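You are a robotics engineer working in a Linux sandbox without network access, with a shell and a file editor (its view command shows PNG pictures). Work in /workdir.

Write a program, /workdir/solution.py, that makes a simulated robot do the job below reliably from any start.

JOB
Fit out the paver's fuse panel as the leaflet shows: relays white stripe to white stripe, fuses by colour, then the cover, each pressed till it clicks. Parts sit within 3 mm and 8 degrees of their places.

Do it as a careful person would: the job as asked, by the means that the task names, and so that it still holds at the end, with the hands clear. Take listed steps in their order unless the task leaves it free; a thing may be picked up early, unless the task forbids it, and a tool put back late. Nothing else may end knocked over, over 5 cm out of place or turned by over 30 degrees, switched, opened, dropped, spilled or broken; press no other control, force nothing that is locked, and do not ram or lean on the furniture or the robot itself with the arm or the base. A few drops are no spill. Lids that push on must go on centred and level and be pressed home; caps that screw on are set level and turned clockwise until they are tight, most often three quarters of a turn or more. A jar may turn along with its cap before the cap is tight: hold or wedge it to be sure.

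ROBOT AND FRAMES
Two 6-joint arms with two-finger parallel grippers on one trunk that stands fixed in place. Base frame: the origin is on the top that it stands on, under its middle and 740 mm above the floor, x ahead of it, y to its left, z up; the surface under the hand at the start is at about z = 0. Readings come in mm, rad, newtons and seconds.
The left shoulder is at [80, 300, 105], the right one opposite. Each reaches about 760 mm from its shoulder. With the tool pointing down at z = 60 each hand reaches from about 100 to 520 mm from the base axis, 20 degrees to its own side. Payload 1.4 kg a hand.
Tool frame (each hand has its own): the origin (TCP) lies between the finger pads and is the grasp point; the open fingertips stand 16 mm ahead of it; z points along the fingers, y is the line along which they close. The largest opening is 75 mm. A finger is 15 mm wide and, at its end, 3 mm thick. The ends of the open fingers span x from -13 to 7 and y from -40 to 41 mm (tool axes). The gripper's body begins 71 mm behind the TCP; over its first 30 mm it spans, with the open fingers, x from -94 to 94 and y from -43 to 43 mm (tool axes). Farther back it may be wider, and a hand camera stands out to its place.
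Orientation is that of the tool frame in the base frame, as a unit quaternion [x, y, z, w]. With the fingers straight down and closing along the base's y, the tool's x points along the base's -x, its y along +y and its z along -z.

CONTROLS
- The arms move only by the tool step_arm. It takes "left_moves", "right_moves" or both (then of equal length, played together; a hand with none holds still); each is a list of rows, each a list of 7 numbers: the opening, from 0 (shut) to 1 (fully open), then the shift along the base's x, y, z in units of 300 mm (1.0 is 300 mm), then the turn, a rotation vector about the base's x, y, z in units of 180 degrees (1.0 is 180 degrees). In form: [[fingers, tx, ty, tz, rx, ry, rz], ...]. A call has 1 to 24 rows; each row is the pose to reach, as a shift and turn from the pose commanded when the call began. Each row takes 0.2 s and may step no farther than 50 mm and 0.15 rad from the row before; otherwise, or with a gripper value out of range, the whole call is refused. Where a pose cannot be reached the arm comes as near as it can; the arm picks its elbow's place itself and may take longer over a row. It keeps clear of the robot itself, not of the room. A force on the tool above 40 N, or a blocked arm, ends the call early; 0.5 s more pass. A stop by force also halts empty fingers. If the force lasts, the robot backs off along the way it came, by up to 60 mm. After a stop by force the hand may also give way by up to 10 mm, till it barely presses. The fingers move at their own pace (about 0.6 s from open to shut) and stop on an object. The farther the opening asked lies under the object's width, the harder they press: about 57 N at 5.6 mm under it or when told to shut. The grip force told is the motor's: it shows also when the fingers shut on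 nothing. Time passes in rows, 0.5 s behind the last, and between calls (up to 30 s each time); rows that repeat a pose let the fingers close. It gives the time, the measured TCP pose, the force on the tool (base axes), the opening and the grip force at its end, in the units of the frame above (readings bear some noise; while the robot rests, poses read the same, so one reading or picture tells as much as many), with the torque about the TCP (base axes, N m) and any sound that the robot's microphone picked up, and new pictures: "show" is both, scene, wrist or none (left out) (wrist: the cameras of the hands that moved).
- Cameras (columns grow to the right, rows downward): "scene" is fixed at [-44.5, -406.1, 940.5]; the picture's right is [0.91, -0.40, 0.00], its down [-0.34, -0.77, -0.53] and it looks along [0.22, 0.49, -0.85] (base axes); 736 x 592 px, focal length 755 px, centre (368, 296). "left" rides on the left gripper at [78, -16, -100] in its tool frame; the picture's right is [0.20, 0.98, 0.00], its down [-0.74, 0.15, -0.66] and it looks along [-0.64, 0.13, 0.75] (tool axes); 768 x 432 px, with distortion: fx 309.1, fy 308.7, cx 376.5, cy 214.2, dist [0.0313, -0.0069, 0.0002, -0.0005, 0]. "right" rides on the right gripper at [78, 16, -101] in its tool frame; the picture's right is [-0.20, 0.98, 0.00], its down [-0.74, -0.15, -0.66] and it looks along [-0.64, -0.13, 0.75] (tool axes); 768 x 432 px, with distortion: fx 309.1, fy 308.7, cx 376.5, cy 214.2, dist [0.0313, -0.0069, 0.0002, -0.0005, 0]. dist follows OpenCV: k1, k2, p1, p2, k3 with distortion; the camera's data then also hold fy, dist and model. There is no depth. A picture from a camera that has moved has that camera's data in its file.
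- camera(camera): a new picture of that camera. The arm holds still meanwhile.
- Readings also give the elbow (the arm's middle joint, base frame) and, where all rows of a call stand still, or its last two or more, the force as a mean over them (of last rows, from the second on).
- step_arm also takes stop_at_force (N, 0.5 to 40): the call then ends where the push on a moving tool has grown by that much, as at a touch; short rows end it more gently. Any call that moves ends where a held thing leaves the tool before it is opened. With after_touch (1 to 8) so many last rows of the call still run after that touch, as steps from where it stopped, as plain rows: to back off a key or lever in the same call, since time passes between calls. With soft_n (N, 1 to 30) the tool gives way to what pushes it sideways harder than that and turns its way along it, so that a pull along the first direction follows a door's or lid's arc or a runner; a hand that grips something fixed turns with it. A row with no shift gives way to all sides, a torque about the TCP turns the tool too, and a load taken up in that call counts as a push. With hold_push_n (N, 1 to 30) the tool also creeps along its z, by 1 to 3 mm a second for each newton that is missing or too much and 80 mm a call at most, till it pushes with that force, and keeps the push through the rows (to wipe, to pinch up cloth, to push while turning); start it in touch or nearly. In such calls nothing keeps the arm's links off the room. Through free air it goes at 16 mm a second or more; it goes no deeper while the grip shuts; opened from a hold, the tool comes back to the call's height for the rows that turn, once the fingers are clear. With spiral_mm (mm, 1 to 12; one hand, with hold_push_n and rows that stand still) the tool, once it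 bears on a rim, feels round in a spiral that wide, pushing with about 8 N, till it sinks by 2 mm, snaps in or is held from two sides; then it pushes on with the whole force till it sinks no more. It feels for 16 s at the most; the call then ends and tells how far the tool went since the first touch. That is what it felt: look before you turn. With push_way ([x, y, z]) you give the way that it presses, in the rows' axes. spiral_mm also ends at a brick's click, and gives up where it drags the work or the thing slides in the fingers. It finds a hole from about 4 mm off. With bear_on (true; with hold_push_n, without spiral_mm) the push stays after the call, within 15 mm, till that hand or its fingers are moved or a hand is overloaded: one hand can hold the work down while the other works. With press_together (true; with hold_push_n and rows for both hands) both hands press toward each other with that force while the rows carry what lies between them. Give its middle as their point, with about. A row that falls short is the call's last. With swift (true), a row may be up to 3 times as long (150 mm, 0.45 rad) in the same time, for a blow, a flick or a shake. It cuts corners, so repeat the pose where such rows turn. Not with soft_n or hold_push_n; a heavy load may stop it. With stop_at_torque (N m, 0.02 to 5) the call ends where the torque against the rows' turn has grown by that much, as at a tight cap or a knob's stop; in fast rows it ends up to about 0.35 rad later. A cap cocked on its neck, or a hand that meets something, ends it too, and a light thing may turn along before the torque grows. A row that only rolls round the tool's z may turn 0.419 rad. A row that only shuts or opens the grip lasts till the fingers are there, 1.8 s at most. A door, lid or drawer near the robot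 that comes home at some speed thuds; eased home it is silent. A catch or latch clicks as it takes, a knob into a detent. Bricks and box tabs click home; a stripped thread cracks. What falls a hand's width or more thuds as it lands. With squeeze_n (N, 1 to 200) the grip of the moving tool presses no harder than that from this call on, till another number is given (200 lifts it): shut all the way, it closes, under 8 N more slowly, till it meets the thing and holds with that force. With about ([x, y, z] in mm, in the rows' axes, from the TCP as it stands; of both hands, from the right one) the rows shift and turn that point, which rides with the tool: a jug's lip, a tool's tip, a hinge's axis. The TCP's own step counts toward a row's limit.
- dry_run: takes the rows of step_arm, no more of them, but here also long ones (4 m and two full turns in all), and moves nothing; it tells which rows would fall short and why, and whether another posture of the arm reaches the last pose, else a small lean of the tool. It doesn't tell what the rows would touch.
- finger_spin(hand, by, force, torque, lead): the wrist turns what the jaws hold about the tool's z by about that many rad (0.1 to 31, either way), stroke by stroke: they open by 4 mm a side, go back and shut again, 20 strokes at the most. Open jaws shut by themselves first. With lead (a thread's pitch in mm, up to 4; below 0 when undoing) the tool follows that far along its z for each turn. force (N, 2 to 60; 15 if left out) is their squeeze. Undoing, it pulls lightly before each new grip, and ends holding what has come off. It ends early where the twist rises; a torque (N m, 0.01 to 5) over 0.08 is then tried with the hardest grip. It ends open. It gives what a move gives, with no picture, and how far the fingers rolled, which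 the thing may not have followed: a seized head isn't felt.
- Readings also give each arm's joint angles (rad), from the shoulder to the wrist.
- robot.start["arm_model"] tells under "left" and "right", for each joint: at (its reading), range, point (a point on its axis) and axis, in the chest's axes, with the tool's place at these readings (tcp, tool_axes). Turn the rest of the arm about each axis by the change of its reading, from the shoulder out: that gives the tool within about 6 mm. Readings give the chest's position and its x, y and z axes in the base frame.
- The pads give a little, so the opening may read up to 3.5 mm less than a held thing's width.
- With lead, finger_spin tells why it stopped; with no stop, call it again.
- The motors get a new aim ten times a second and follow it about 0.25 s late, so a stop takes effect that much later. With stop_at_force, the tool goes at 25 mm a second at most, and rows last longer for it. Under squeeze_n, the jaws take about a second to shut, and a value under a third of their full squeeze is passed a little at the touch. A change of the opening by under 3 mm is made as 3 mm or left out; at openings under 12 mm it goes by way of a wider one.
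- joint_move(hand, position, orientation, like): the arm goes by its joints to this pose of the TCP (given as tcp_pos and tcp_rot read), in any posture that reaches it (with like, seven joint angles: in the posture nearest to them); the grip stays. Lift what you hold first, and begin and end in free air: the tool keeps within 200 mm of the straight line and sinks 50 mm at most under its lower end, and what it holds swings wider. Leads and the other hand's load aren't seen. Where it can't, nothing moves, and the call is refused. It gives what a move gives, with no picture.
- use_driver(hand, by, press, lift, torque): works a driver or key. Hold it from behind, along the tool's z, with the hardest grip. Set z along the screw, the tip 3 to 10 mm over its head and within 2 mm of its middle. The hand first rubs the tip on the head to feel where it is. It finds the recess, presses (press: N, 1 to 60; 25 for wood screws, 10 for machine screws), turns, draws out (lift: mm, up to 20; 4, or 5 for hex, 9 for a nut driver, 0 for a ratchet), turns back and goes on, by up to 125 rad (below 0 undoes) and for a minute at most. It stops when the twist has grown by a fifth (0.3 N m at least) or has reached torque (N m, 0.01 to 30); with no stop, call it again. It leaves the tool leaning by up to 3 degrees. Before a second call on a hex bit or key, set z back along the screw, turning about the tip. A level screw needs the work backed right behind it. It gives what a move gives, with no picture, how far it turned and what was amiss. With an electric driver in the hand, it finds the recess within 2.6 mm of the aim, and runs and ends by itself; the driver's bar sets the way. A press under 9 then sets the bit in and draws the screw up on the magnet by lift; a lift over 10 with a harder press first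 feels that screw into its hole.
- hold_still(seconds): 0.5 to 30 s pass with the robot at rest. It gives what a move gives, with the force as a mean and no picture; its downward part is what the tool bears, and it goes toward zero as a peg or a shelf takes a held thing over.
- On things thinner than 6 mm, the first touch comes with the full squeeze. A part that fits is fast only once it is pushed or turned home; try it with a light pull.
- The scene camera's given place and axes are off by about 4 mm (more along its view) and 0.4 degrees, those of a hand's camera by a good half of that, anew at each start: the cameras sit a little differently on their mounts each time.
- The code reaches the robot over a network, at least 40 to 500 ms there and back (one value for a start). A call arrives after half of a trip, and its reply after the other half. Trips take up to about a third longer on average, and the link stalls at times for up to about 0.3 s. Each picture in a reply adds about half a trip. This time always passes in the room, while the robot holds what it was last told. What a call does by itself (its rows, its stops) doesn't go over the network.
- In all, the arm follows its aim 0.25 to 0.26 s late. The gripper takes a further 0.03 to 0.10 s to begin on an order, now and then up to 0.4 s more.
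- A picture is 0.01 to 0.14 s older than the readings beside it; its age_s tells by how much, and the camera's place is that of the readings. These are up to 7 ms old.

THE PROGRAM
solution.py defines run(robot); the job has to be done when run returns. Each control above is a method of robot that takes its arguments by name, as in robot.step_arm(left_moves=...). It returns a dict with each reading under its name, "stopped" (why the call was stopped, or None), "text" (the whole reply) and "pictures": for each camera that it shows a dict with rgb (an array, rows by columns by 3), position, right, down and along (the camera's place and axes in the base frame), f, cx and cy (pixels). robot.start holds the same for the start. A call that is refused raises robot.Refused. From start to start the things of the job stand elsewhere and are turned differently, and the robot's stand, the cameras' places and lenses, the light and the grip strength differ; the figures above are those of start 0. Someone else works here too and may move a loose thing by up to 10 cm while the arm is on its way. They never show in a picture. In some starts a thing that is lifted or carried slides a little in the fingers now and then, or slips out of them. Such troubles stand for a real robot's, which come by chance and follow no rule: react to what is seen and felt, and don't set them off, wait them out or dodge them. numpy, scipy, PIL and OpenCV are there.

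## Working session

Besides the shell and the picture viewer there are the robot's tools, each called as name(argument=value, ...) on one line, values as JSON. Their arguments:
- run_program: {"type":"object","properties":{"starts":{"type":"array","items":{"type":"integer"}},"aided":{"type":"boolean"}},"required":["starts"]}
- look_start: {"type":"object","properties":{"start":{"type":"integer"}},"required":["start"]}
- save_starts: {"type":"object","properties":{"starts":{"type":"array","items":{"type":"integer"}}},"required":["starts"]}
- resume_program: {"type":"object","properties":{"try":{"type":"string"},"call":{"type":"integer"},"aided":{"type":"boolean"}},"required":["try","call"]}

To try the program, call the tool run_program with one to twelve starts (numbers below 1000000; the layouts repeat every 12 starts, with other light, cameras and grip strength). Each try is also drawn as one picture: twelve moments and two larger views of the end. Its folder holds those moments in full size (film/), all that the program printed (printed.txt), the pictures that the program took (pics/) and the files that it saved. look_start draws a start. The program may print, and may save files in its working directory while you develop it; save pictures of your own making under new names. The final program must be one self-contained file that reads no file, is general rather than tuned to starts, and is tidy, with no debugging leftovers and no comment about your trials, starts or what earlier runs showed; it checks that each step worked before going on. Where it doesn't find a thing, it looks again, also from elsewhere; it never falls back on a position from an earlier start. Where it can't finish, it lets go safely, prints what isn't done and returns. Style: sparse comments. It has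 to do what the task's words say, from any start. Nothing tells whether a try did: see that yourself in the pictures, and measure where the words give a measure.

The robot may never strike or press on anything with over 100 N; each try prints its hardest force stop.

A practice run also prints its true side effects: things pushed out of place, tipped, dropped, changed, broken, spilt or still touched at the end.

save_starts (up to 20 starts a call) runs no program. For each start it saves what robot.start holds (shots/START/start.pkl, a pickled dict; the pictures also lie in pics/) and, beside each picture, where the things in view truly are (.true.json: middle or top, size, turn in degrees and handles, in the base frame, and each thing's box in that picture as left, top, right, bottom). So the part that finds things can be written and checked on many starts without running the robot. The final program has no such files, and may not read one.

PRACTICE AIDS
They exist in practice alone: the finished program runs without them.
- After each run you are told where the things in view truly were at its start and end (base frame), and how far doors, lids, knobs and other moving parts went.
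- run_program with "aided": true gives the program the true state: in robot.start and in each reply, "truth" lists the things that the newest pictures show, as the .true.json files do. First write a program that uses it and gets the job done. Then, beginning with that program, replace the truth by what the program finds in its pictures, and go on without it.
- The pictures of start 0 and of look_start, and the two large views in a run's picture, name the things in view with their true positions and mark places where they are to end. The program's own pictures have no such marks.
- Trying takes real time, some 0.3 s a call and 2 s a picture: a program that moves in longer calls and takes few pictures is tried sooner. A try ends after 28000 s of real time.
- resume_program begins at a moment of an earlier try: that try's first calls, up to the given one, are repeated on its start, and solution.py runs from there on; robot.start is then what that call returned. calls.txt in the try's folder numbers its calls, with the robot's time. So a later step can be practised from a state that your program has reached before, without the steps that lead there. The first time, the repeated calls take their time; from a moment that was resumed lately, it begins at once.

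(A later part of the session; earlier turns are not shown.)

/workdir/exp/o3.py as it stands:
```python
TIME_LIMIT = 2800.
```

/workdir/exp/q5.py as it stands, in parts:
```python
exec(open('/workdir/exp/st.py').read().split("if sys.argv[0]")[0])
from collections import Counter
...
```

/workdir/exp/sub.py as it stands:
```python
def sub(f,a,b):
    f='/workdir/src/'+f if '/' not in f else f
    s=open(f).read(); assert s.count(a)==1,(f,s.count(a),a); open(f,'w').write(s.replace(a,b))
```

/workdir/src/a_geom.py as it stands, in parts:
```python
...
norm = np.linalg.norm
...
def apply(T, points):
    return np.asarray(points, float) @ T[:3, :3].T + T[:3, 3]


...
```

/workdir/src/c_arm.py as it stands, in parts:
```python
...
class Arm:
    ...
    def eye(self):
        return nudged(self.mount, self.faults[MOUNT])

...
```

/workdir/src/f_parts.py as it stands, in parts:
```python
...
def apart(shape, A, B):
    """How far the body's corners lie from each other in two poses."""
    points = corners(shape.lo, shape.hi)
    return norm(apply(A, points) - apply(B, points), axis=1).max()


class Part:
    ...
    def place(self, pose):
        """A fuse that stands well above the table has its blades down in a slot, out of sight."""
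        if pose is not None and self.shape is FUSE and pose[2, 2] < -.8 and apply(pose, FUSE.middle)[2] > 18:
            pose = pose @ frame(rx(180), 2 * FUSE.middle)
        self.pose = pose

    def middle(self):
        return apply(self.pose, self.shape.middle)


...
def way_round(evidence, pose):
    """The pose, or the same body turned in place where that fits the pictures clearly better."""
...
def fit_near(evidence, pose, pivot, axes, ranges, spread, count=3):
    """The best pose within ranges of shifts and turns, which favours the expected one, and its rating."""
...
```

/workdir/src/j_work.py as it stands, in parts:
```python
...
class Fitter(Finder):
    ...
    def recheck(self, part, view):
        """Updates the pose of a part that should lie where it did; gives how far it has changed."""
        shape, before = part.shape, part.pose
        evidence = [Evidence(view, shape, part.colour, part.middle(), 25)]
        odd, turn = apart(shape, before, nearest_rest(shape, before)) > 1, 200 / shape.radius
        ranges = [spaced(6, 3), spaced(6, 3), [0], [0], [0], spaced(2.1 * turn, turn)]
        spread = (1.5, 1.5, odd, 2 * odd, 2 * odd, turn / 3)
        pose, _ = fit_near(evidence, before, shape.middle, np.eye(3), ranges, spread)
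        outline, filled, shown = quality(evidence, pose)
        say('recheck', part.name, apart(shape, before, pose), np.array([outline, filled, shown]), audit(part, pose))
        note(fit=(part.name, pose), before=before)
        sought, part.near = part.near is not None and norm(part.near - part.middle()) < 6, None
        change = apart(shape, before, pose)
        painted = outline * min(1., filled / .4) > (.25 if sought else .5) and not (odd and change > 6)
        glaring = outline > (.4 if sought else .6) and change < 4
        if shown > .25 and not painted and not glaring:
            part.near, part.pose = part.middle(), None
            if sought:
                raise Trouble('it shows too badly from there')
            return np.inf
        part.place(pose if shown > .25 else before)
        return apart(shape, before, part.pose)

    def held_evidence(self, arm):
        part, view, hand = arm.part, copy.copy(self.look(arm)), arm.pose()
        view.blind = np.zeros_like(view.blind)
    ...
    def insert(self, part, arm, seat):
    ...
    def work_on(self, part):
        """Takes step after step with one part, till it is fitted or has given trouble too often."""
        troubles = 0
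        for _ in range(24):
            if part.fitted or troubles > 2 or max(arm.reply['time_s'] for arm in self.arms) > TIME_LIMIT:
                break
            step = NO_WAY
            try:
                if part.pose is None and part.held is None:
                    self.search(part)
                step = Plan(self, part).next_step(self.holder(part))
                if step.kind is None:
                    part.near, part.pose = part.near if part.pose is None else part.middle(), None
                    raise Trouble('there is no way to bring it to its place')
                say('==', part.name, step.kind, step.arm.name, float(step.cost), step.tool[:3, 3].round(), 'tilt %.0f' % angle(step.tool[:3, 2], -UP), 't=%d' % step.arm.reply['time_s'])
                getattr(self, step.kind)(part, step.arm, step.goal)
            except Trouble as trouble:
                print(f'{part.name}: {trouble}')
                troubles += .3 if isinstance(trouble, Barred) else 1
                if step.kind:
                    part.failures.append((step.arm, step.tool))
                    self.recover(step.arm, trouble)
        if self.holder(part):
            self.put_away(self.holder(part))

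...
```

```bash
cd /workdir; cat src/c_arm.py src/f_parts.py
```

```text
# ---------------------------------------------------------------- the arms
# Joint angles are in degrees. Poses are true poses in the panel's frame unless they are called read.

JOINTS = [0, 1, 3, 4, 5, 6]
WRIST = np.array([-44., 0., -166.3])
FOREARM = np.array([-60., 0., 245.])
BACKLASH = np.array([.2, .08, .02, .06, .11, .08])
PLAY = np.array([[.55, .95, .9, 1.1, 1., .9], [.55, 1.1, 1.2, 1.25, 1.05, .9]])
STIFFNESS = np.array([80., 80., 80., 10., 10., 10.]) * np.radians(1)

# What sets the true arm apart from its readings: joint zeros, sag, base and camera mount.
ZERO, SAG, BASE, MOUNT = slice(0, 6), slice(6, 12), slice(12, 18), slice(18, 24)
FAULTS = np.r_[np.zeros(6), 0, .04, .03, .4, .65, 0, np.zeros(12)]
FAULT_SPREAD = np.r_[.5, .7, .9, 3, 2.5, 3.5, .001, .03, .06, .08, .1, .001,
                     30, 30, 8, .012, .016, .08, 2.5, 2.5, 2.5, .004, .004, .004]


def chain(q, side):
    """The tool's read pose, and the places and axes of the joints."""
    R1 = rz(-side * q[0])
    R2, R3, R4 = R1 @ ry(q[1]), R1 @ ry(q[1] + q[2]), R1 @ ry(q[1] + q[2] + q[3])
    R6 = R4 @ rx(side * (90 - q[4])) @ rz(-side * q[5])
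    foot = np.array([60., 300. * side, 105.])
    shoulder = foot + 20 * R1[:, 0]
    elbow = shoulder + 264 * R2[:, 2]
    knuckle = elbow + R3 @ FOREARM
    wrist = knuckle + 74 * R4[:, 2]
    axes = [-side * UP, R1[:, 1], R1[:, 1], R1[:, 1], -side * R4[:, 0], -side * R6[:, 2]]
    return frame(R6, wrist - R6 @ WRIST), np.array([foot, shoulder, elbow, knuckle, wrist, wrist]), np.array(axes)


def joints_for(T, side):
    """The inverse of chain, with the elbow up, or None."""
    wrist = apply(T, WRIST) - (60., 300. * side, 105.)
    swing = heading(wrist)
    R = rz(-swing) @ T[:3, :3]
    lean = heading((R[2, 2], R[0, 2]))
    roll = math.degrees(math.asin(min(1., max(-1., R[1, 2]))))
    spin = heading((rx(roll) @ ry(-lean) @ R)[:, 0])
    c, s = cos_sin(lean)
    out, up = math.hypot(wrist[0], wrist[1]) - 20 - 74 * s, wrist[2] - 74 * c
    length = math.hypot(FOREARM[0], FOREARM[2])
    bend = (out ** 2 + up ** 2 - 264 ** 2 - length ** 2) / (2 * 264 * length)
    if abs(bend) > .97:
        return None
    q1 = heading((up, out)) - heading((264 + length * bend, length * math.sqrt(1 - bend ** 2)))
    q2 = math.degrees(math.acos(bend)) - heading(FOREARM[[2, 0]])
    return np.array([-side * swing, q1, q2, wrap(lean - q1 - q2), 90 + side * roll, -side * spin])


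def jacobian(places, axes, point):
    return np.vstack([np.cross(axes, point - places).T, axes.T])


def gravity_torque(q, side):
    T, places, axes = chain(q, side)
    links = np.array([places[1:3].mean(0), places[2:4].mean(0), places[4], apply(T, (-44, 0, -100))])
    weight = 9.81e-3 * np.array([1.47, .98, .87, .9]) * (np.arange(6)[:, None] <= [1, 2, 3, 5])
    lever = weight @ links - weight.sum(1)[:, None] * places
    return axes[:, 1] * lever[:, 0] - axes[:, 0] * lever[:, 1]


def hand_pieces(width):
    """The two fingers and their rail as convex bodies in the tool's frame."""
    outline = [(5, 0, 16), (-8, 0, 16), (5, 3, 16), (-8, 3, 16), (5, 2, -53), (-72, 2, -53), (5, 23, -53),
               (-72, 23, -53), (5, 2, -66), (-80, 2, -66), (5, 23, -66), (-80, 23, -66)]
    finger = np.array(outline, float) + (0, width / 2, 0)
    return finger, finger * (1, -1, 1), corners((-90, -62, -90), (-2, 62, -63))


class Arm:
    """One arm: its calibration, and moves that allow for the play in its soft joints."""

    def __init__(self, robot, name):
        self.robot, self.name, self.side = robot, name, 1 if name == 'left' else -1
        self.limits = np.degrees(np.array(robot.start['arm_model'][name]['range'])[JOINTS])
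        self.stand = np.eye(4)
        self.faults, self.doubt = FAULTS.copy(), np.diag(FAULT_SPREAD ** 2)
        self.sightings = []
        self.opening = 1.
        self.aim = None
        self.clicks, self.part = 0, None
        self.take(robot.start)
        self.mount = inv(self.read) @ View(robot.start['pictures'][name]).read
        self.start = self.home = self.aim = self.q
        self.play = PLAY.copy()
        self.lost = True

    def take(self, reply):
        self.reply = dict(reply, pictures=dict(reply.get('pictures') or {}))
        self.clicks += any(word in str(reply.get('heard')) for word in ('snap', 'click'))
        self.read = frame(Rotation.from_quat(reply[self.name + '_tcp_rot']).as_matrix(), reply[self.name + '_tcp_pos'])
        self.q = np.degrees(np.array(reply[self.name + '_joint angles'])[JOINTS])
        solved = joints_for(self.read, self.side)
        if solved is not None and np.abs(solved - self.q).max() < .5:
            self.q = (self.q + solved) / 2
        if self.aim is not None:
            self.q -= BACKLASH * np.tanh((self.aim - self.q) / .23)
        self.width, self.force = reply[self.name + '_width'], reply[self.name + '_force']

    def posture(self, swing, out, height, pitch):
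        """Joint angles for a hand that is swung outward round its shoulder."""
        swung = frame(rz(swing * self.side), (60, 300 * self.side, 0))
        return joints_for(swung @ tool((out, 0, height), 0, pitch), self.side)

    def base(self):
        foot = self.stand @ shift(60., 300. * self.side)
        return nudged(foot, self.faults[BASE]) @ shift(-60., -300. * self.side)

    def slack(self, q):
        return self.faults[ZERO] + self.faults[SAG] * gravity_torque(q, self.side)

    def pose(self, q=None):
        q = self.q if q is None else q
        return self.base() @ chain(q + self.slack(q), self.side)[0]

    def eye(self):
        return nudged(self.mount, self.faults[MOUNT])

    def solve(self, T, margin=3.):
        """The joint readings that put the tool at T, or None."""
        true = joints_for(inv(self.base()) @ T, self.side)
        if true is None:
            return None
        q = true - self.slack(true - self.slack(true))
        return q if (q > self.limits[:, 0] + margin).all() and (q < self.limits[:, 1] - margin).all() else None

    def predict(self, q):
        """The camera's pose, and how it changes with each fault."""
        base, (T, places, axes) = self.base(), chain(q + self.slack(q), self.side)
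        camera = base @ T @ self.eye()
        J = jacobian(apply(base, places), axes @ base[:3, :3].T, camera[:3, 3]) * np.radians(1)
        whole = np.eye(6)
        whole[:3, 3:] = np.cross(np.eye(3), camera[:3, 3] - apply(base, (60., 300. * self.side, 0))).T
        mount = np.kron(np.eye(2), (base @ T)[:3, :3])
        return camera, np.hstack([J, J * gravity_torque(q, self.side), whole, mount])

    def calibrate(self):
        hold = np.diag(FAULT_SPREAD ** -2.)
        for _ in range(3):
            H, g = hold.copy(), hold @ (FAULTS - self.faults)
            for q, sighted, weight in self.sightings:
                camera, F = self.predict(q)
                miss = gap(sighted, camera)
                weight = weight / (1 + miss @ weight @ miss / 40 * (len(self.sightings) > 4))
                H += F.T @ weight @ F
                g += F.T @ weight @ miss
            self.faults += np.linalg.solve(H, g)
        self.doubt = np.linalg.inv(H)

    def leeway(self, q, width):
        """How far the hand keeps from where the robot guards its own body."""
        T, places, _ = chain(q, self.side)
        balls = hand_balls(round(width), self.side)
        points, upper = apply(T, balls[:, :3]), places[2] - places[1]
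        share = np.clip((points - places[1]) @ upper / (upper @ upper), 0, 1)
        to_upper_arm = norm(points - places[1] - share[:, None] * upper, axis=1) - 43
        return (np.minimum(to_upper_arm, GUARDED.distances(points).min(0)) - balls[:, 3]).min()

    def widest(self):
        return max(self.width, 75 * self.opening)

    def call(self, name, **arguments):
        try:
            return getattr(self.robot, name)(**arguments)
        except self.robot.Refused as refusal:
            raise Trouble(f'{name} was refused: {refusal}') from None

    def reset(self):
        """Commands the aim outright, since relative moves drift from it; only in free air."""
        T = chain(self.aim, self.side)[0]
        self.take(self.call('joint_move', hand=self.name, position=T[:3, 3].tolist(),
                            orientation=Rotation.from_matrix(T[:3, :3]).as_quat().tolist(),
                            like=np.insert(np.radians(self.aim), 2, 0.).tolist()))
        self.lost = False

    def moves(self, aims):
        start = chain(self.aim, self.side)[0]
        steps = [gap(chain(aim, self.side)[0], start) for aim in aims]
        return [[self.opening, *map(float, step[:3] / 300), *map(float, step[3:] / np.pi)] for step in steps]

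    def send(self, aims, hold=1, show=None, wary=False, **options):
        """Commands a run of joint angles."""
        rows, last = [], self.aim
        for aim in aims:
            aim = np.clip(aim, self.limits[:, 0] + .3, self.limits[:, 1] - .3)
            for count in itertools.count(1):
                part = np.linspace(last, aim, count + 1)
                poses = [chain(a, self.side)[0] for a in part]
                steps = np.array([gap(b, a) for a, b in zip(poses, poses[1:])])
                if norm(steps[:, :3], axis=1).max() < 48 and norm(steps[:, 3:], axis=1).max() < .145:
                    break
            rows += list(part[1:])
            last = aim
        rows += [last] * hold
        while rows:
            moves = self.moves(rows[:24])
            count = next((k for k, move in enumerate(moves) if norm(move[4:]) > .9), len(moves))
            order = {self.name + '_moves': moves[:count]}
            near = wary or len(aims) and any(a[2] > 135 or self.leeway(a, self.widest()) < 25 for a in rows[:count])
            if near and 'fall short' in self.call('dry_run', **order)['text']:
                raise Barred(f'the {self.name} arm would come too near the robot')
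            if show and count == len(rows):
                order['show'] = show
            reply = self.call('step_arm', **order, **options)
            self.aim, rows = rows[count - 1], rows[count:]
            self.take(reply)
            if reply['stopped'] or 'out of reach' in reply['text']:
                self.aim, self.lost = self.q, True
                raise Trouble(f"the {self.name} arm stopped: {reply['stopped'] or 'out of reach'}")

    def lead(self, path, insist=False):
        """Aims that drag each joint along a path through its play; one that is to stay is eased, so as not to creep."""
        aims, last, offset = [], self.q, self.aim - self.q
        for q in path:
            moves = np.abs(q - last) > .06
            up, down = self.play[0], -self.play[1]
            if insist:
                up, down = np.maximum(up, offset), np.minimum(down, offset)
            eased = np.clip(offset, -.6 * self.play[1], .6 * self.play[0]) if insist else offset
            offset = np.where(moves, np.where(q > last, up, down), eased)
            last = np.where(moves, q, last)
            aims.append(last + offset)
        return aims

    def jacobian(self, point):
        base, (_, places, axes) = self.base(), chain(self.q + self.slack(self.q), self.side)
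        return jacobian(apply(base, places), axes @ base[:3, :3].T, point) * np.radians(1)

    def settle(self, T, tip=(0, 0, 16), within=.7, tries=6, lever=50.):
        """Works a point of the tool onto its place, mostly with the finer joints of the wrist."""
        weight = np.array([1, 1, .5, 50, 50, lever])
        for attempt in range(tries + 1):
            now = self.pose()
            miss = gap(T @ shift(*tip), now @ shift(*tip)) * weight
            if max(norm(miss[:3]) / within, norm(miss[3:]) / 1.2) < 1 + attempt / 8 or attempt == tries:
                return
            J = self.jacobian(apply(now, tip)) * weight[:, None]
            free = (np.abs(np.linalg.lstsq(J, miss, rcond=None)[0]) > .25) | (np.arange(6) > 2)
            step, before = np.zeros(6), self.q
            step[free] = np.linalg.lstsq(J[:, free], miss, rcond=None)[0]
            try:
                self.send(self.lead([self.q + step], True))
            except Barred:
                return
            offset, moved = self.aim - self.q, np.abs(self.q - before) > .2
            for way, seen in zip(self.play, (offset, -offset)):
                way += .3 * (moved & (np.abs(seen - way) < .4 * way)) * (seen - way)

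    def follow(self, poses, **options):
        path = [self.solve(T, -15.) for T in poses]
        if any(q is None for q in path):
            raise Trouble('out of reach')
        self.send(self.lead(path), **options)

    def slide(self, T, pace=15., **options):
        """Moves the tool along a straight line."""
        start = self.pose()
        step = gap(T, start)
        count = math.ceil(max(norm(step[:3]) / pace, np.degrees(norm(step[3:])) / 5, 1))
        self.follow([nudged(start, step * k / count) for k in range(1, count + 1)], **options)

    def grip(self, width, hold=4, squeeze=200, **options):
        self.opening = float(np.clip(width / 75., 0, 1))
        self.send([], hold, squeeze_n=squeeze, **options)

    def push(self, T, tip, force, **options):
        """Bears down with a point of the tool, on the vertical through its place at T."""
        T = raised(T, apply(self.pose(), tip)[2] - apply(T, tip)[2])
        give = -force * 1e-3 * self.jacobian(apply(T, tip))[2] / np.radians(1) / STIFFNESS
        q = self.solve(T, -9.)
        aim = (self.q if q is None else q) + give + np.tanh(give / .3) * self.play.mean(0)
        self.send(np.linspace(self.aim, aim, 3)[1:], **options)

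    def blinkered(self, picture, width, grow):
        view = View(picture)
        view.arm, view.q, view.pose = self, self.q, self.eye()
        for piece in hand_pieces(width):
            view.hide(piece, grow)
        view.pose = self.pose() @ self.eye()
        return view

    def view(self):
        """The picture of the last reply, or a new one."""
        picture = self.reply['pictures'].pop(self.name, None)
        return self.blinkered(picture or self.robot.camera(camera=self.name)['pictures'][self.name], self.width, 2)


# ---------------------------------------------------------------- the parts
# A part's frame: the middle of its head, z up when it is fitted, x across the panel.

def prong(x, y, half_x, half_y, top, bottom):
    edges = plate((x - half_x, y - half_y, bottom), (x + half_x, y + half_y, top), 4.5)
    return [e for e in edges if min(e[0][2], e[1][2]) < top - .1]


FUSE = Shape((-14.3, -3.7, -21.6), (14.3, 3.7, 0), 6., bottom=-34.4, extras=[
    ('steel', 1.1, [e for x in (-8.2, 8.2) for e in prong(x, 0, 4.3, 0, -21.6, -34.4)])])
PINS = ((-10.2, 0, 0, 3.1), (6.2, 0, 3.1, 0), (0, 8.6, 3.1, 0), (0, -8.6, 3.1, 0))
RELAY = Shape((-13.9, -13.9, -28), (13.9, 13.9, 0), 6., bottom=-38., extras=[
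    ('brass', 1.2, [e for pin in PINS for e in prong(*pin, -28, -38)]),
    ('ink', 1., plate((-12.3, -10.5, 0), (-7.3, 10.5, 0), 5.5, 1))],
    pins=[(*pin[:2], z) for pin in PINS for z in (-30.5, -33.5, -36.5)])
COVER = Shape((-29.3, -127.3, -36), (29.3, 127.3, 0), 15., extras=[
    ('yellow', 1.5, [e for y in (-96.8, 96.8) for e in plate((-22, y - 17.2, 0), (22, y + 17.2, 0), 9., 1)])])
RACK = Shape((-20.5, -114, -18), (20.5, 114, 0), 20., extras=[
    ('slit', 1., [e for y in range(-95, 96, 38) for e in plate((-13, y - .8, 0), (13, y + .8, 0), 9., 1)])])
LEAFLET = Shape((3, -212, -2), (305, 212, 0), 30.)

CUBE_TURNS = Rotation.create_group('O').as_matrix().round()
LYING = [rx(90), rx(-90), ry(90), ry(-90)]
RESTS = {FUSE: [rx(90), rx(-90)], RELAY: [np.eye(3), *LYING, rx(180)], COVER: [np.eye(3)]}
NAMES = {FUSE: 'fuse', RELAY: 'relay', COVER: 'cover'}
SEATED = {FUSE: 58., RELAY: 54., COVER: 64.}


def resting(shape, R, x, y):
    """The pose on the table of a part so turned, with the middle of its body over (x, y)."""
    low = (shape.hull @ R[2]).min() - .4 * (shape is FUSE)
    return frame(R, (x - R[0] @ shape.middle, y - R[1] @ shape.middle, -low))


def nearest_rest(shape, pose):
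    rest = max(RESTS[shape], key=lambda R: R[2] @ pose[2, :3])
    return resting(shape, rz(heading((pose[:3, :3] @ rest.T)[:, 0])) @ rest, *apply(pose, shape.middle)[:2])


def apart(shape, A, B):
    """How far the body's corners lie from each other in two poses."""
    points = corners(shape.lo, shape.hi)
    return norm(apply(A, points) - apply(B, points), axis=1).max()


class Part:
    """Its pose is known on the table or in the panel; in a hand, `held` is its pose in the tool's frame."""

    def __init__(self, shape, colour, y=0.):
        self.shape, self.colour = shape, colour
        self.name = NAMES[shape] if shape is COVER else f'{colour} {NAMES[shape]}'
        self.seats = [frame(rz(a), (0, y, SEATED[shape])) for a in ((0,) if shape is RELAY else (0, 180))]
        self.pose = self.held = self.near = None
        self.fitted = False
        self.failures, self.dragged_from = [], []

    def place(self, pose):
        """A fuse that stands well above the table has its blades down in a slot, out of sight."""
        if pose is not None and self.shape is FUSE and pose[2, 2] < -.8 and apply(pose, FUSE.middle)[2] > 18:
            pose = pose @ frame(rx(180), 2 * FUSE.middle)
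        self.pose = pose

    def middle(self):
        return apply(self.pose, self.shape.middle)


def turned(shape, pose):
    """The pose with the body turned in place by every quarter turn."""
    return np.array([pose @ frame(R, shape.middle - R @ shape.middle) for R in CUBE_TURNS])


def fit_loose(evidence, point):
    """The pose of a part that lies or stands somehow near a point."""
    shape = evidence[0].shape
    if shape is FUSE:
        tilts, yaws, levels = [rx(90), rx(60), rx(120), ry(90), np.eye(3)], range(0, 360, 18), point[2:]
    else:
        tilts, yaws, levels = [np.eye(3), rx(-90)], range(0, 360, 18), (14, 24) if point[2] < 35 else (24, 50)
    places = np.vstack([grid(point[0] + spaced(8, 4), point[1] + spaced(8, 4), z).reshape(-1, 3) for z in levels])
    seeds = np.array([frame(R, p - R @ shape.middle) for R in [rz(a) @ t for a in yaws for t in tilts] for p in places])
    fits = [refine(evidence, seed, (2, 2, 2, 7, 7, 7)) for seed in best_seeds(evidence[:3], seeds, 3, 2.)]
    pose = max(fits, key=second)[0]
    seeds = turned(shape, pose)
    fits = [refine(evidence, seeds[k], (1, 1, 1, 2, 2, 2), (1., .4)) for k in np.argsort(-verdict(evidence, seeds))[:4]]
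    pose, rate = fits[verdict(evidence, [fit[0] for fit in fits]).argmax()]
    rest = nearest_rest(shape, pose)
    if apart(shape, rest, pose) < 5:
        rest, rest_rate = refine(evidence, rest, (1, 1, 0, 0, 0, 2), (1., .4))
        pose = rest if rest_rate > .88 * rate else pose
    return pose


def way_round(evidence, pose):
    """The pose, or the same body turned in place where that fits the pictures clearly better."""
    shape = evidence[0].shape
    poses = turned(shape, pose)[np.abs(np.abs(CUBE_TURNS) @ shape.half - shape.half).max(1) < 1]
    rates, now = verdict(evidence, poses), verdict(evidence, [pose])[0]
    say('  way round', float(now), np.sort(rates)[::-1][:3].round())
    return poses[rates.argmax()] if rates.max() - now > .07 * abs(now) else pose


def grounded(shape, pose, eye):
    """The pose moved along the line of sight till it rests on the table."""
    rest, middle = nearest_rest(shape, pose), apply(pose, shape.middle)
    slide = (middle - eye) * (apply(rest, shape.middle) - middle)[2] / (middle - eye)[2]
    return shift(*slide[:2]) @ rest


def fit_near(evidence, pose, pivot, axes, ranges, spread, count=3):
    """The best pose within ranges of shifts and turns, which favours the expected one, and its rating."""
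    steps = np.array(list(itertools.product(*ranges)), float)
    seeds = varied(pose, pivot, axes, steps)
    tolls = 6 * np.square(steps / np.maximum(np.abs(steps).max(0), 1e-3)).sum(1)
    rates, fits = rating(evidence, seeds, 1.2) - tolls, []
    for _ in range(count):
        k = rates.argmax()
        rates[(np.abs(steps - steps[k]) / np.repeat([5, 2.3 * max(spread[3:])], 3)).max(1) < 1] = -np.inf
        fit, rate = refine(evidence, seeds[k], spread, (1., .4, .25), axes, 1.5)
        fits.append((fit, rate - tolls[k]))
    best = max(fits, key=second)
    flipped = way_round(evidence, best[0])
    if flipped is best[0]:
        return best
    if not spread[2]:
        flipped = grounded(evidence[0].shape, flipped, evidence[0].view.pose[:3, 3])
    fits = [best, refine(evidence, flipped, spread, (1., .4, .25), axes, 1.5)]
    return fits[verdict(evidence, [fit[0] for fit in fits]).argmax()]


def sight_axes(evidence, hand, held):
    """Across the line of sight to a held part, nearly along the fingers' closing, and along that line."""
    along = unit(apply(hand @ held, evidence[0].shape.middle) - evidence[0].view.pose[:3, 3])
    across = unit(np.cross(hand[:3, 1], along))
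    return np.c_[across, np.cross(along, across), along]


def fit_held(evidence, hand, held, pinch, trust):
    """How a part lies in the fingers now. One picture tells its distance badly, so that is only trusted in part."""
    shape, pose, point = evidence[0].shape, hand @ held, apply(inv(held), pinch)
    turn = min(6., 200 / shape.radius)

    def within(shifts, swing, count):
        ranges = [shifts, [0], shifts, [0], spaced(swing * turn, turn), [0]]
        return fit_near(evidence, pose, point, hand[:3, :3], ranges, (1.5, .5, 1.5, .7, turn / 1.5, .7), count)

    near, far = within(spaced(6, 2), 2, 3), within(spaced(12, 3), 20 if shape is FUSE else 6, 6)
    fit = far[0] if far[1] > 1.05 * near[1] + 12 else near[0]
    along = sight_axes(evidence, hand, inv(hand) @ fit)[:, 2]
    depth = (apply(fit, point) - apply(pose, point)) @ along
    return inv(hand) @ shift(*-along * (1 - trust) * np.clip(depth, -5, 5)) @ fit, quality(evidence, fit)[0]


def track_held(evidence, hand, held):
    """The same for a part that should not have moved."""
    axes = sight_axes(evidence, hand, held)
    fit, _ = refine(evidence, hand @ held, (1.5, .5, .25, .5, 1.2, .5), (1.5, .7, .3), axes, 2.5)
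    return inv(hand) @ fit, quality(evidence, fit)[0]
```

```bash
cd /workdir; cat > /tmp/fix1.py <<'E'
import sys; sys.path.insert(0,'/workdir/exp')
from sub import sub
sub('src/f_parts.py', '''def way_round(evidence, pose):
    """The pose, or the same body turned in place where that fits the pictures clearly better."""''', '''def way_round(evidence, pose, margin=.07):
    """The pose, or the same body turned in place where that fits the pictures clearly better."""''')
sub('src/f_parts.py', "rates.max() - now > .07 * abs(now)", "rates.max() - now > margin * abs(now)")
sub('src/f_parts.py', "        self.failures, self.dragged_from = [], []\n", "        self.failures, self.dragged_from, self.surprise = [], [], []\n")
sub('src/j_work.py', '''        pose, _ = fit_near(evidence, before, shape.middle, np.eye(3), ranges, spread)
''', '''        pose, _ = fit_near(evidence, before, shape.middle, np.eye(3), ranges, spread)
        earlier, part.surprise = part.surprise, []
        if earlier and norm(apply(pose, shape.middle) - part.middle()) < 6:
            pose = way_round(evidence + earlier, pose, 0.)
''')
sub('src/j_work.py', '''        part.place(pose if shown > .25 else before)
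        return apart(shape, before, part.pose)
''', '''        part.place(pose if shown > .25 else before)
        change = apart(shape, before, part.pose)
        part.surprise = evidence if change > 6 else []
        return change
''')
sub('src/j_work.py', '''        for _ in range(24):
            if part.fitted''', '''        for count in range(24):
            if part.fitted''')
sub('src/j_work.py', '''                getattr(self, step.kind)(part, step.arm, step.goal)
''', '''                getattr(self, step.kind)(part, step.arm, step.goal)
                if count > 10:
                    part.failures.append((step.arm, step.tool))
''')
E
cat exp/sub.py; python /tmp/fix1.py; diff -r src src_ctx11 | head -80; cat exp/st.py; cat exp/q5.py
```

```text
def sub(f,a,b):
    f='/workdir/src/'+f if '/' not in f else f
    s=open(f).read(); assert s.count(a)==1,(f,s.count(a),a); open(f,'w').write(s.replace(a,b))
diff -r src/f_parts.py src_ctx11/f_parts.py
57c57
<         self.failures, self.dragged_from, self.surprise = [], [], []
---
>         self.failures = []
60,61c60,61
<         """A fuse that stands well above the table has its blades down in a slot, out of sight."""
<         if pose is not None and self.shape is FUSE and pose[2, 2] < -.8 and apply(pose, FUSE.middle)[2] > 18:
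---
>         """A fuse that stands has its blades down, out of sight."""
>         if pose is not None and self.shape is FUSE and pose[2, 2] < -.8:
95c95
< def way_round(evidence, pose, margin=.07):
---
> def way_round(evidence, pose):
101c101
<     return poses[rates.argmax()] if rates.max() - now > margin * abs(now) else pose
---
>     return poses[rates.argmax()] if rates.max() - now > .07 * abs(now) else pose
diff -r src/h_find.py src_ctx11/h_find.py
125,127c125,126
<             others = PANEL + robot_boxes(self.stand) + self.part_boxes()
<             taken = Room(others + self.fixtures)
<             solids = Room([TABLE, *others, *((T, half, 0.) for T, half, _ in self.fixtures)])
---
>             taken = Room(PANEL + self.fixtures + robot_boxes(self.stand) + self.part_boxes())
>             solids = Room([TABLE, *taken.boxes])
diff -r src/i_plan.py src_ctx11/i_plan.py
52,53c52,53
<     """The cost of catching a flat fuse by its upper rim only, or aslant, which makes it roll over in the fingers."""
<     if shape is not FUSE or abs(pose[2, 1]) < .35:
---
>     """The cost of catching a flat fuse by its upper rim only, which makes it roll over in the fingers."""
>     if shape is not FUSE or abs(pose[2, 1]) < .7:
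56,57c56
<     aslant = ramp(abs(pose[2, 1]), .992, .975) * (abs(T[:3, 1] @ pose[:3, 0]) > .7)
<     return 2.5 * ramp((-np.sign(pose[2, 1]) * tips[..., 1]).max(0).min(), 2.5, -1.5) + 1.7 * aslant
---
>     return 2.5 * ramp((-np.sign(pose[2, 1]) * tips[..., 1]).max(0).min(), 2.5, -1.5)
131,132c130
<         best, leaning = (np.inf, None, None), self.shape is FUSE and .35 < abs(pose[2, 1]) < .85
<         away, rises = (np.sign(pose[2, 1]) * pose[:3, 1], (0., 3., 5., 7.)) if leaning else (UP, (0., 1.5, 3.2))
---
>         best = (np.inf, None, None)
134,135c132,133
<             for rise, spare in itertools.product(rises, (17., 10., 5.)):
<                 T, width = shift(*rise * away) @ pose @ grip.tool, min(grip.span + spare, 75.)
---
>             for rise, spare in itertools.product((0., 1.5, 3.2), (17., 10., 5.)):
>                 T, width = raised(pose @ grip.tool, rise), min(grip.span + spare, 75.)
225,226c223
<                 held = shift(*(inv(T) @ pose @ grip.tool)[:3, 3] * (1, 0, 1)) @ grip.held
<                 options.append((grip.cost + cost, arm, grip._replace(tool=inv(pose) @ T, held=held), width))
---
>                 options.append((grip.cost + cost, arm, grip._replace(tool=inv(pose) @ T), width))
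243,244c240
<         lies = shape is not COVER and heights.min() < 3 and heights.max() < (24 if shape is FUSE else 32)
<         outlets = self.outlets(pose) if lies else []
---
>         outlets = self.outlets(pose) if shape is not COVER and heights.min() < 3 and heights.max() < 32 else []
280,283c276,277
<         in_vain = sum(norm(point - self.part.middle()) < 12 for point in self.part.dragged_from)
<         toll = DRAG_COST * (1 + in_vain)
<         if easiest > toll:
<             step = self.shoving(pose) if in_vain % 2 else self.dragging(pose, easiest - toll)
---
>         if easiest > DRAG_COST:
>             step = self.dragging(pose, easiest - DRAG_COST)
diff -r src/j_work.py src_ctx11/j_work.py
14,17d13
< def over_panel(point):
<     return Room(PANEL).distances(point[None] * (1, 1, 0)).min() < 0
< 
< 
47,49d42
<         earlier, part.surprise = part.surprise, []
<         if earlier and norm(apply(pose, shape.middle) - part.middle()) < 6:
<             pose = way_round(evidence + earlier, pose, 0.)
63,65c56
<         change = apart(shape, before, part.pose)
exec(open('/workdir/exp/lib.py').read())
def load_state(fn='/tmp/st62.pkl'):
    s=pickle.load(open(fn,'rb')); b=Fitter.__new__(Fitter); b.stand,b.fixtures,b.unseen=s['stand'],s['fixtures'],s['unseen']; b.views=[]; b.rng=np.random.default_rng(1)
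    b.parts=[Part(RELAY,*p) for p in zip(SOCKET_COLOURS,SOCKET_Y)]+[Part(FUSE,*p) for p in zip(SLOT_COLOURS,SLOT_Y)]+[Part(COVER,'dark')]
    for p,q in zip(b.parts,s['poses']): p.pose=q
    b.arms=[]
    for d in s['arms']:
        a=Arm.__new__(Arm); a.__dict__.update(d); a.q=a.aim=a.home; b.arms.append(a)
    return b
exec(open('/workdir/exp/st.py').read().split("if sys.argv[0]")[0])
from collections import Counter
for st in map(int,sys.argv[1:]):
    b=load_state(f'/tmp/st{st}.pkl'); part=b.parts[6]; pl=Plan(b,part); pose=part.pose; shape=FUSE; hull=apply(pose,shape.hull); rng=np.random.default_rng(0)
    print(st,apply(inv(b.stand),part.middle()).round(), 'limits',b.arms[0].limits.T.round() if st==14 else '')
    n=len(b.boxes(part)); k0=6+len(b.fixtures)+len(b.unseen)+1
    names=['fix']*k0+['trunk','pole','baseL','baseR','plL','plR','Gtrunk','GbL','GbR','GplL','GplR']
    for arm in b.arms:
        C=Counter(); tl=[]
        for _ in range(6000):
            draw=rng.uniform(-1,1,6); x,y,_=apply(pose,shape.middle+.4*shape.half*draw[:3])
            T=tool((x,y,hull[:,2].max()),*draw[3:]*(180,60,45))@shift(*-(FINGERTIPS+(6.5*np.sign(draw[4]),0,0)))
            q=arm.solve(T); ab=None if q is None else arm.solve(raised(T,45))
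            if ab is None: C['ik']+=1; continue
            g=pl.rooms[arm].gaps(arm,q,0); bad=[names[k] if k<len(names) else 'part' for k in np.flatnonzero(g[:-1]<.3)]
            if min(g[-1],arm.leeway(ab,0))<3.3: bad.append('own')
            if (apply(T,BULK[:,:3])[:,2]-BULK[:,3]).min()<4.3: bad.append('bulk')
            C[' '.join(sorted(set(bad)))]+=1
            if not bad: tl.append(angle(T[:3,2],-UP))
        rd=apply(inv(arm.base()),part.middle())
        print('  ',arm.name,rd.round(),C.most_common(9),'ok',C[''],np.percentile(tl,(0,50)).round() if tl else '')
```

```bash
cd /workdir; cat runs/030_start170/printed.txt | head -30; ls runs/030_start170 runs/030_start170/film; ls runs/030_start170/pics | wc -l; cat dev_tail.py; cat build.py
```

```text
blue fuse: there is no way to bring it to its place
blue fuse: there is no way to bring it to its place
blue fuse: there is no way to bring it to its place
blue fuse: there is no way to bring it to its place
blue fuse: there is no way to bring it to its place
blue fuse: there is no way to bring it to its place
blue fuse: there is no way to bring it to its place
blue fuse: there is no way to bring it to its place
blue fuse: there is no way to bring it to its place
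blue fuse: there is no way to bring it to its place
blue fuse: there is no way to bring it to its place
blue fuse: there is no way to bring it to its place
Not fitted: blue fuse, cover
runs/030_start170:
calls.txt
film
film.png
pics
printed.txt
solution.py

runs/030_start170/film:
00_0s.png
01_38s.png
02_91s.png
03_139s.png
04_254s.png
05_352s.png
06_537s.png
07_737s.png
08_909s.png
09_1071s.png
10_1329s.png
11_1503s.png
252


# ================================================================ development recorder
import pickle, traceback, os, sys, time


class Recorder:
    def __init__(s, robot, replay=None):
        s.r, s.log, s.Refused = robot, [], robot.Refused
        s.replay = replay or []
        s.start = s.rec('start', {}, s.unpack(s.replay[0]) if s.replay else robot.start)

    @staticmethod
    def unpack(d):
        r = {k: v for k, v in d.items() if k not in ('pics', 'call', 'notes', 'refused')}
        r['pictures'] = {c: dict(p, rgb=cv2.imdecode(p['rgb'], 1)[:, :, ::-1].copy()) for c, p in d['pics'].items()}
        return r

    def rec(s, name, kw, r):
        d = {k: v for k, v in r.items() if k != 'pictures'}
        d['pics'] = {c: {k: (v if k != 'rgb' else cv2.imencode('.png', v[:, :, ::-1])[1]) for k, v in p.items()}
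                     for c, p in (r.get('pictures') or {}).items()}
        d['call'] = (name, kw); d['notes'] = {}; d['wall'] = time.time(); d['cpu'] = time.process_time()
        s.log.append(d)
        return r

    def __getattr__(s, name):
        def call(**kw):
            if len(s.log) < len(s.replay):
                d = s.replay[len(s.log)]
                if d['call'][0] != name: print('REPLAY DIVERGES', len(s.log), name, d['call'][0])
                if 'refused' in d:
                    s.log.append(d); raise s.Refused(d['refused'])
                return s.rec(name, kw, s.unpack(d))
            try:
                r = getattr(s.r, name)(**kw)
            except s.Refused as e:
                s.rec(name, kw, {'refused': str(e)}); print('REFUSED', len(s.log) - 1, name, e)
                raise
            if r.get('stopped'): print('  [%d] STOPPED' % len(s.log), r['stopped'])
            return s.rec(name, kw, r)
        return call


def note(**kw):
    REC.log[-1]['notes'].update(kw)


def say(*a):
    if len(REC.log) >= len(REC.replay): print('[%d]' % (len(REC.log) - 1), *['%.2f' % x if isinstance(x, float) else x for x in a])


def watch(f):
    global FITTER
    FITTER = f


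def audit(part, pose):
    truth = REC.log[-1].get('truth')
    if not truth: return ''
    guess = inv(FITTER.stand)
    known = [shift(330, y, 0) for y in (150, 50, 0, -50)] + [frame(rz(-45 * s), (410, 155 * s, 0)) for s in (1, -1)]
    W = min(known, key=lambda T: norm(T[:3, 3] - guess[:3, 3]))
    c = apply(W @ pose, (0, 0, part.shape.bottom / 2))
    ts = [t for t in truth if t['name'].endswith(part.name)]
    if not ts: return 'unseen'
    t = min(ts, key=lambda t: norm(t['centre'] - c))
    return 'err %s tilt %.0f/%s' % (((c - t['centre']) @ W[:3, :3]).round(1), angle(pose[:3, 2], UP), t.get('tilt'))


np.set_printoptions(precision=2, suppress=True, linewidth=170)
_run = run
RESUME = None
TAIL = 1


def run(robot):
    global REC
    real_out = sys.stdout
    sys.stdout = open('say.txt', 'w')
    replay = None
    if RESUME:
        replay = pickle.load(open(RESUME[0], 'rb'))[:RESUME[1] + 1]
    REC = Recorder(robot, replay)
    try:
        _run(REC)
    except BaseException:
        traceback.print_exc(file=sys.stdout)
    finally:
        pickle.dump(REC.log, open('log.pkl', 'wb'))
        sys.stdout.close(); sys.stdout = real_out
        print(''.join(open('say.txt').readlines()[-TAIL:])[-200 * TAIL:])
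        print('calls', len(REC.log), 'pics', sum(len(d['pics']) for d in REC.log), 'cpu %.0f' % time.process_time())
import sys,glob
# usage: build.py final | dev [extra.py ...] [run:start:call]
mode=sys.argv[1]; extra=[a for a in sys.argv[2:] if a.endswith('.py')]; res=[a for a in sys.argv[2:] if ':' in a]
s=''.join(open(f).read() for f in sorted(glob.glob('/workdir/src/*.py')))+''.join('\n'+open(f).read() for f in extra)
if mode=='final':
    s=''.join(l for l in s.splitlines(True) if not l.strip().startswith(('say(','note(')))
else:
    s+=open('/workdir/dev_tail.py').read()
    if res:
        n,st,c=res[0].split(':'); s=s.replace('RESUME = None',"RESUME = ('/workdir/runs/%03d_start%s/log.pkl', %s)"%(int(n),st,c))
open('/workdir/solution.py','w').write(s)
print(len(s.splitlines()),'lines')
```

look_start(start=170)

```text
time_s: 0.0
left_tcp_pos: [399.9, 292.6, 121.0]
left_tcp_rot: [-0.003, 1.0, -0.011, 0.002]
left_force: [-0.2, -0.9, -0.2]
left_moment: [0.0, -0.04, 0.06]
left_width: 74.9
left_finger_force: 0.1
left_joint angles: [0.01, 0.435, 0.0, 1.309, 1.395, 1.548, 0.016]
left_elbow: [190.9, 298.9, 344.1]
right_tcp_pos: [308.9, -293.9, 124.8]
right_tcp_rot: [0.004, 1.0, 0.008, 0.001]
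right_force: [-0.6, 0.7, -0.3]
right_moment: [0.04, -0.03, 0.0]
right_width: 74.9
right_finger_force: 0.1
right_joint angles: [0.01, 0.077, 0.0, 1.747, 1.316, 1.555, 0.019]
right_elbow: [99.8, -300.0, 368.0]
chest position: [0.1, -0.0, 105.1]
chest axes: [[1.0, 0.0, 0.0], [0.0, 1.0, 0.0], [0.0, 0.0, 1.0]]
pictures: runs/031_start170/pics/000_scene.png, runs/031_start170/pics/000_right.png, runs/031_start170/pics/000_left.png
```

```bash
cd /workdir; export OMP_NUM_THREADS=1 OPENBLAS_NUM_THREADS=1; cat exp/lib.py; python build.py dev exp/o3.py; time python exp/q5.py 14 26 38 50 62 74; cat exp/ps.py
```

```text
import sys,time,glob; sys.path.insert(0,'/workdir/exp')
from util import *
for f in sorted(glob.glob('/workdir/src/*.py')): exec(compile(open(f).read(),f,'exec'))
np.set_printoptions(precision=2,suppress=True,linewidth=170)
def say(*a): print(*['%.2f' % x if isinstance(x, float) else x for x in a])
def note(**k): pass
2249 lines
14 [  23. -179.    4.] limits [[-148.  -88.    2.  -88.    2. -118.]
 [ 173.  118.  175.   88.  178.  118.]]
   left [  13. -178.   12.] [('ik', 4243), ('pole', 438), ('bulk fix pole', 137), ('GplR own', 104), ('own', 92), ('GplR pole', 74), ('Gtrunk own pole trunk', 69), ('GbR GplR baseR own part', 51), ('Gtrunk bulk fix own pole trunk', 51)] ok 47 [16. 41.]
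   right [  34. -180.    5.] [('ik', 3390), ('GbR GplR baseR own', 728), ('own', 456), ('GbR GplR own', 229), ('GplR own', 182), ('GbR baseR own', 175), ('GbR GplR baseR bulk fix own plR', 121), ('GbR own', 114), ('own pole', 104)] ok 7 [22. 35.]
26 [  24. -178.    4.] limits 
   left [  13. -177.   12.] [('ik', 4237), ('pole', 444), ('bulk fix pole', 136), ('own', 97), ('GplR own', 94), ('Gtrunk own pole trunk', 72), ('GplR pole', 65), ('', 54), ('Gtrunk bulk fix own pole trunk', 54)] ok 54 [16. 41.]
   right [  35. -180.    3.] [('ik', 3378), ('GbR GplR baseR own', 705), ('own', 475), ('GbR GplR own', 227), ('GplR own', 180), ('GbR baseR own', 177), ('GbR GplR baseR bulk fix own plR', 120), ('GbR own', 119), ('own pole', 110)] ok 8 [22. 35.]
38 [  23. -179.    4.] limits 
   left [  12. -178.   11.] [('ik', 4242), ('pole', 440), ('bulk fix pole', 136), ('GplR own', 103), ('own', 87), ('GplR pole', 82), ('Gtrunk own pole trunk', 68), ('GbR GplR baseR own part', 52), ('Gtrunk bulk fix own pole trunk', 51)] ok 50 [16. 41.]
   right [  34. -181.    3.] [('ik', 3399), ('GbR GplR baseR own', 723), ('own', 460), ('GbR GplR own', 227), ('GplR own', 180), ('GbR baseR own', 177), ('GbR GplR baseR bulk fix own plR', 127), ('GbR own', 111), ('own pole', 100)] ok 9 [22. 38.]
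50 [  25. -179.    4.] limits 
   left [  14. -177.   11.] [('ik', 4238), ('pole', 419), ('bulk fix pole', 128), ('GplR own', 105), ('own', 100), ('GplR pole', 78), ('Gtrunk own pole trunk', 65), ('Gtrunk bulk fix own pole trunk', 51), ('GbR GplR baseR own part', 50)] ok 44 [16. 42.]
   right [  35. -182.    5.] [('ik', 3454), ('GbR GplR baseR own', 741), ('own', 422), ('GbR GplR own', 243), ('GplR own', 193), ('GbR baseR own', 159), ('GbR GplR baseR bulk fix own plR', 129), ('GbR own', 94), ('own pole', 94)] ok 4 [28. 36.]
62 [  23. -180.    4.] limits 
   left [  12. -178.   13.] [('ik', 4244), ('pole', 438), ('bulk fix pole', 135), ('GplR own', 102), ('own', 86), ('GplR pole', 83), ('Gtrunk own pole trunk', 67), ('GbR GplR baseR own part', 53), ('', 50)] ok 50 [16. 41.]
   right [  34. -182.    5.] [('ik', 3438), ('GbR GplR baseR own', 728), ('own', 440), ('GbR GplR own', 227), ('GplR own', 187), ('GbR baseR own', 173), ('GbR GplR baseR bulk fix own plR', 122), ('GbR own', 106), ('own pole', 98)] ok 3 [28. 35.]
74 [  23. -179.    4.] limits 
   left [  12. -178.   10.] [('ik', 4239), ('pole', 450), ('bulk fix pole', 137), ('GplR own', 108), ('own', 83), ('GplR pole', 73), ('Gtrunk own pole trunk', 66), ('Gtrunk bulk fix own pole trunk', 48), ('', 47)] ok 47 [12. 41.]
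   right [  33. -181.    5.] [('ik', 3417), ('GbR GplR baseR own', 711), ('own', 469), ('GbR GplR own', 215), ('GbR baseR own', 182), ('GplR own', 175), ('GbR GplR baseR bulk fix own plR', 124), ('GbR own', 113), ('own pole', 100)] ok 4 [28. 41.]
import sys,glob,json,cv2,numpy as np
exec(open('/workdir/exp/lib.py').read())
d=glob.glob('runs/%03d_start%s'%(int(sys.argv[1].split(':')[0]),sys.argv[1].split(':')[1]))[0]
a,b=map(int,sys.argv[2].split('-')); ims=[];lab=[]
fs=[f for f in sorted(glob.glob(d+'/pics/*.png'),key=lambda f:int(f.split('/')[-1].split('_')[0])) if a<=int(f.split('/')[-1].split('_')[0])<=b]
for f in fs[:48]:
    im=cv2.imread(f); ims.append(cv2.resize(im[50:260,275:485],(160,160))); lab.append(f.split('/')[-1][:-4].replace('_left','L').replace('_right','R'))
print(len(fs)); sheet(ims,8,'v/a.png',1,lab)
real	0m44.770s
user	0m44.524s
sys	0m0.109s
```

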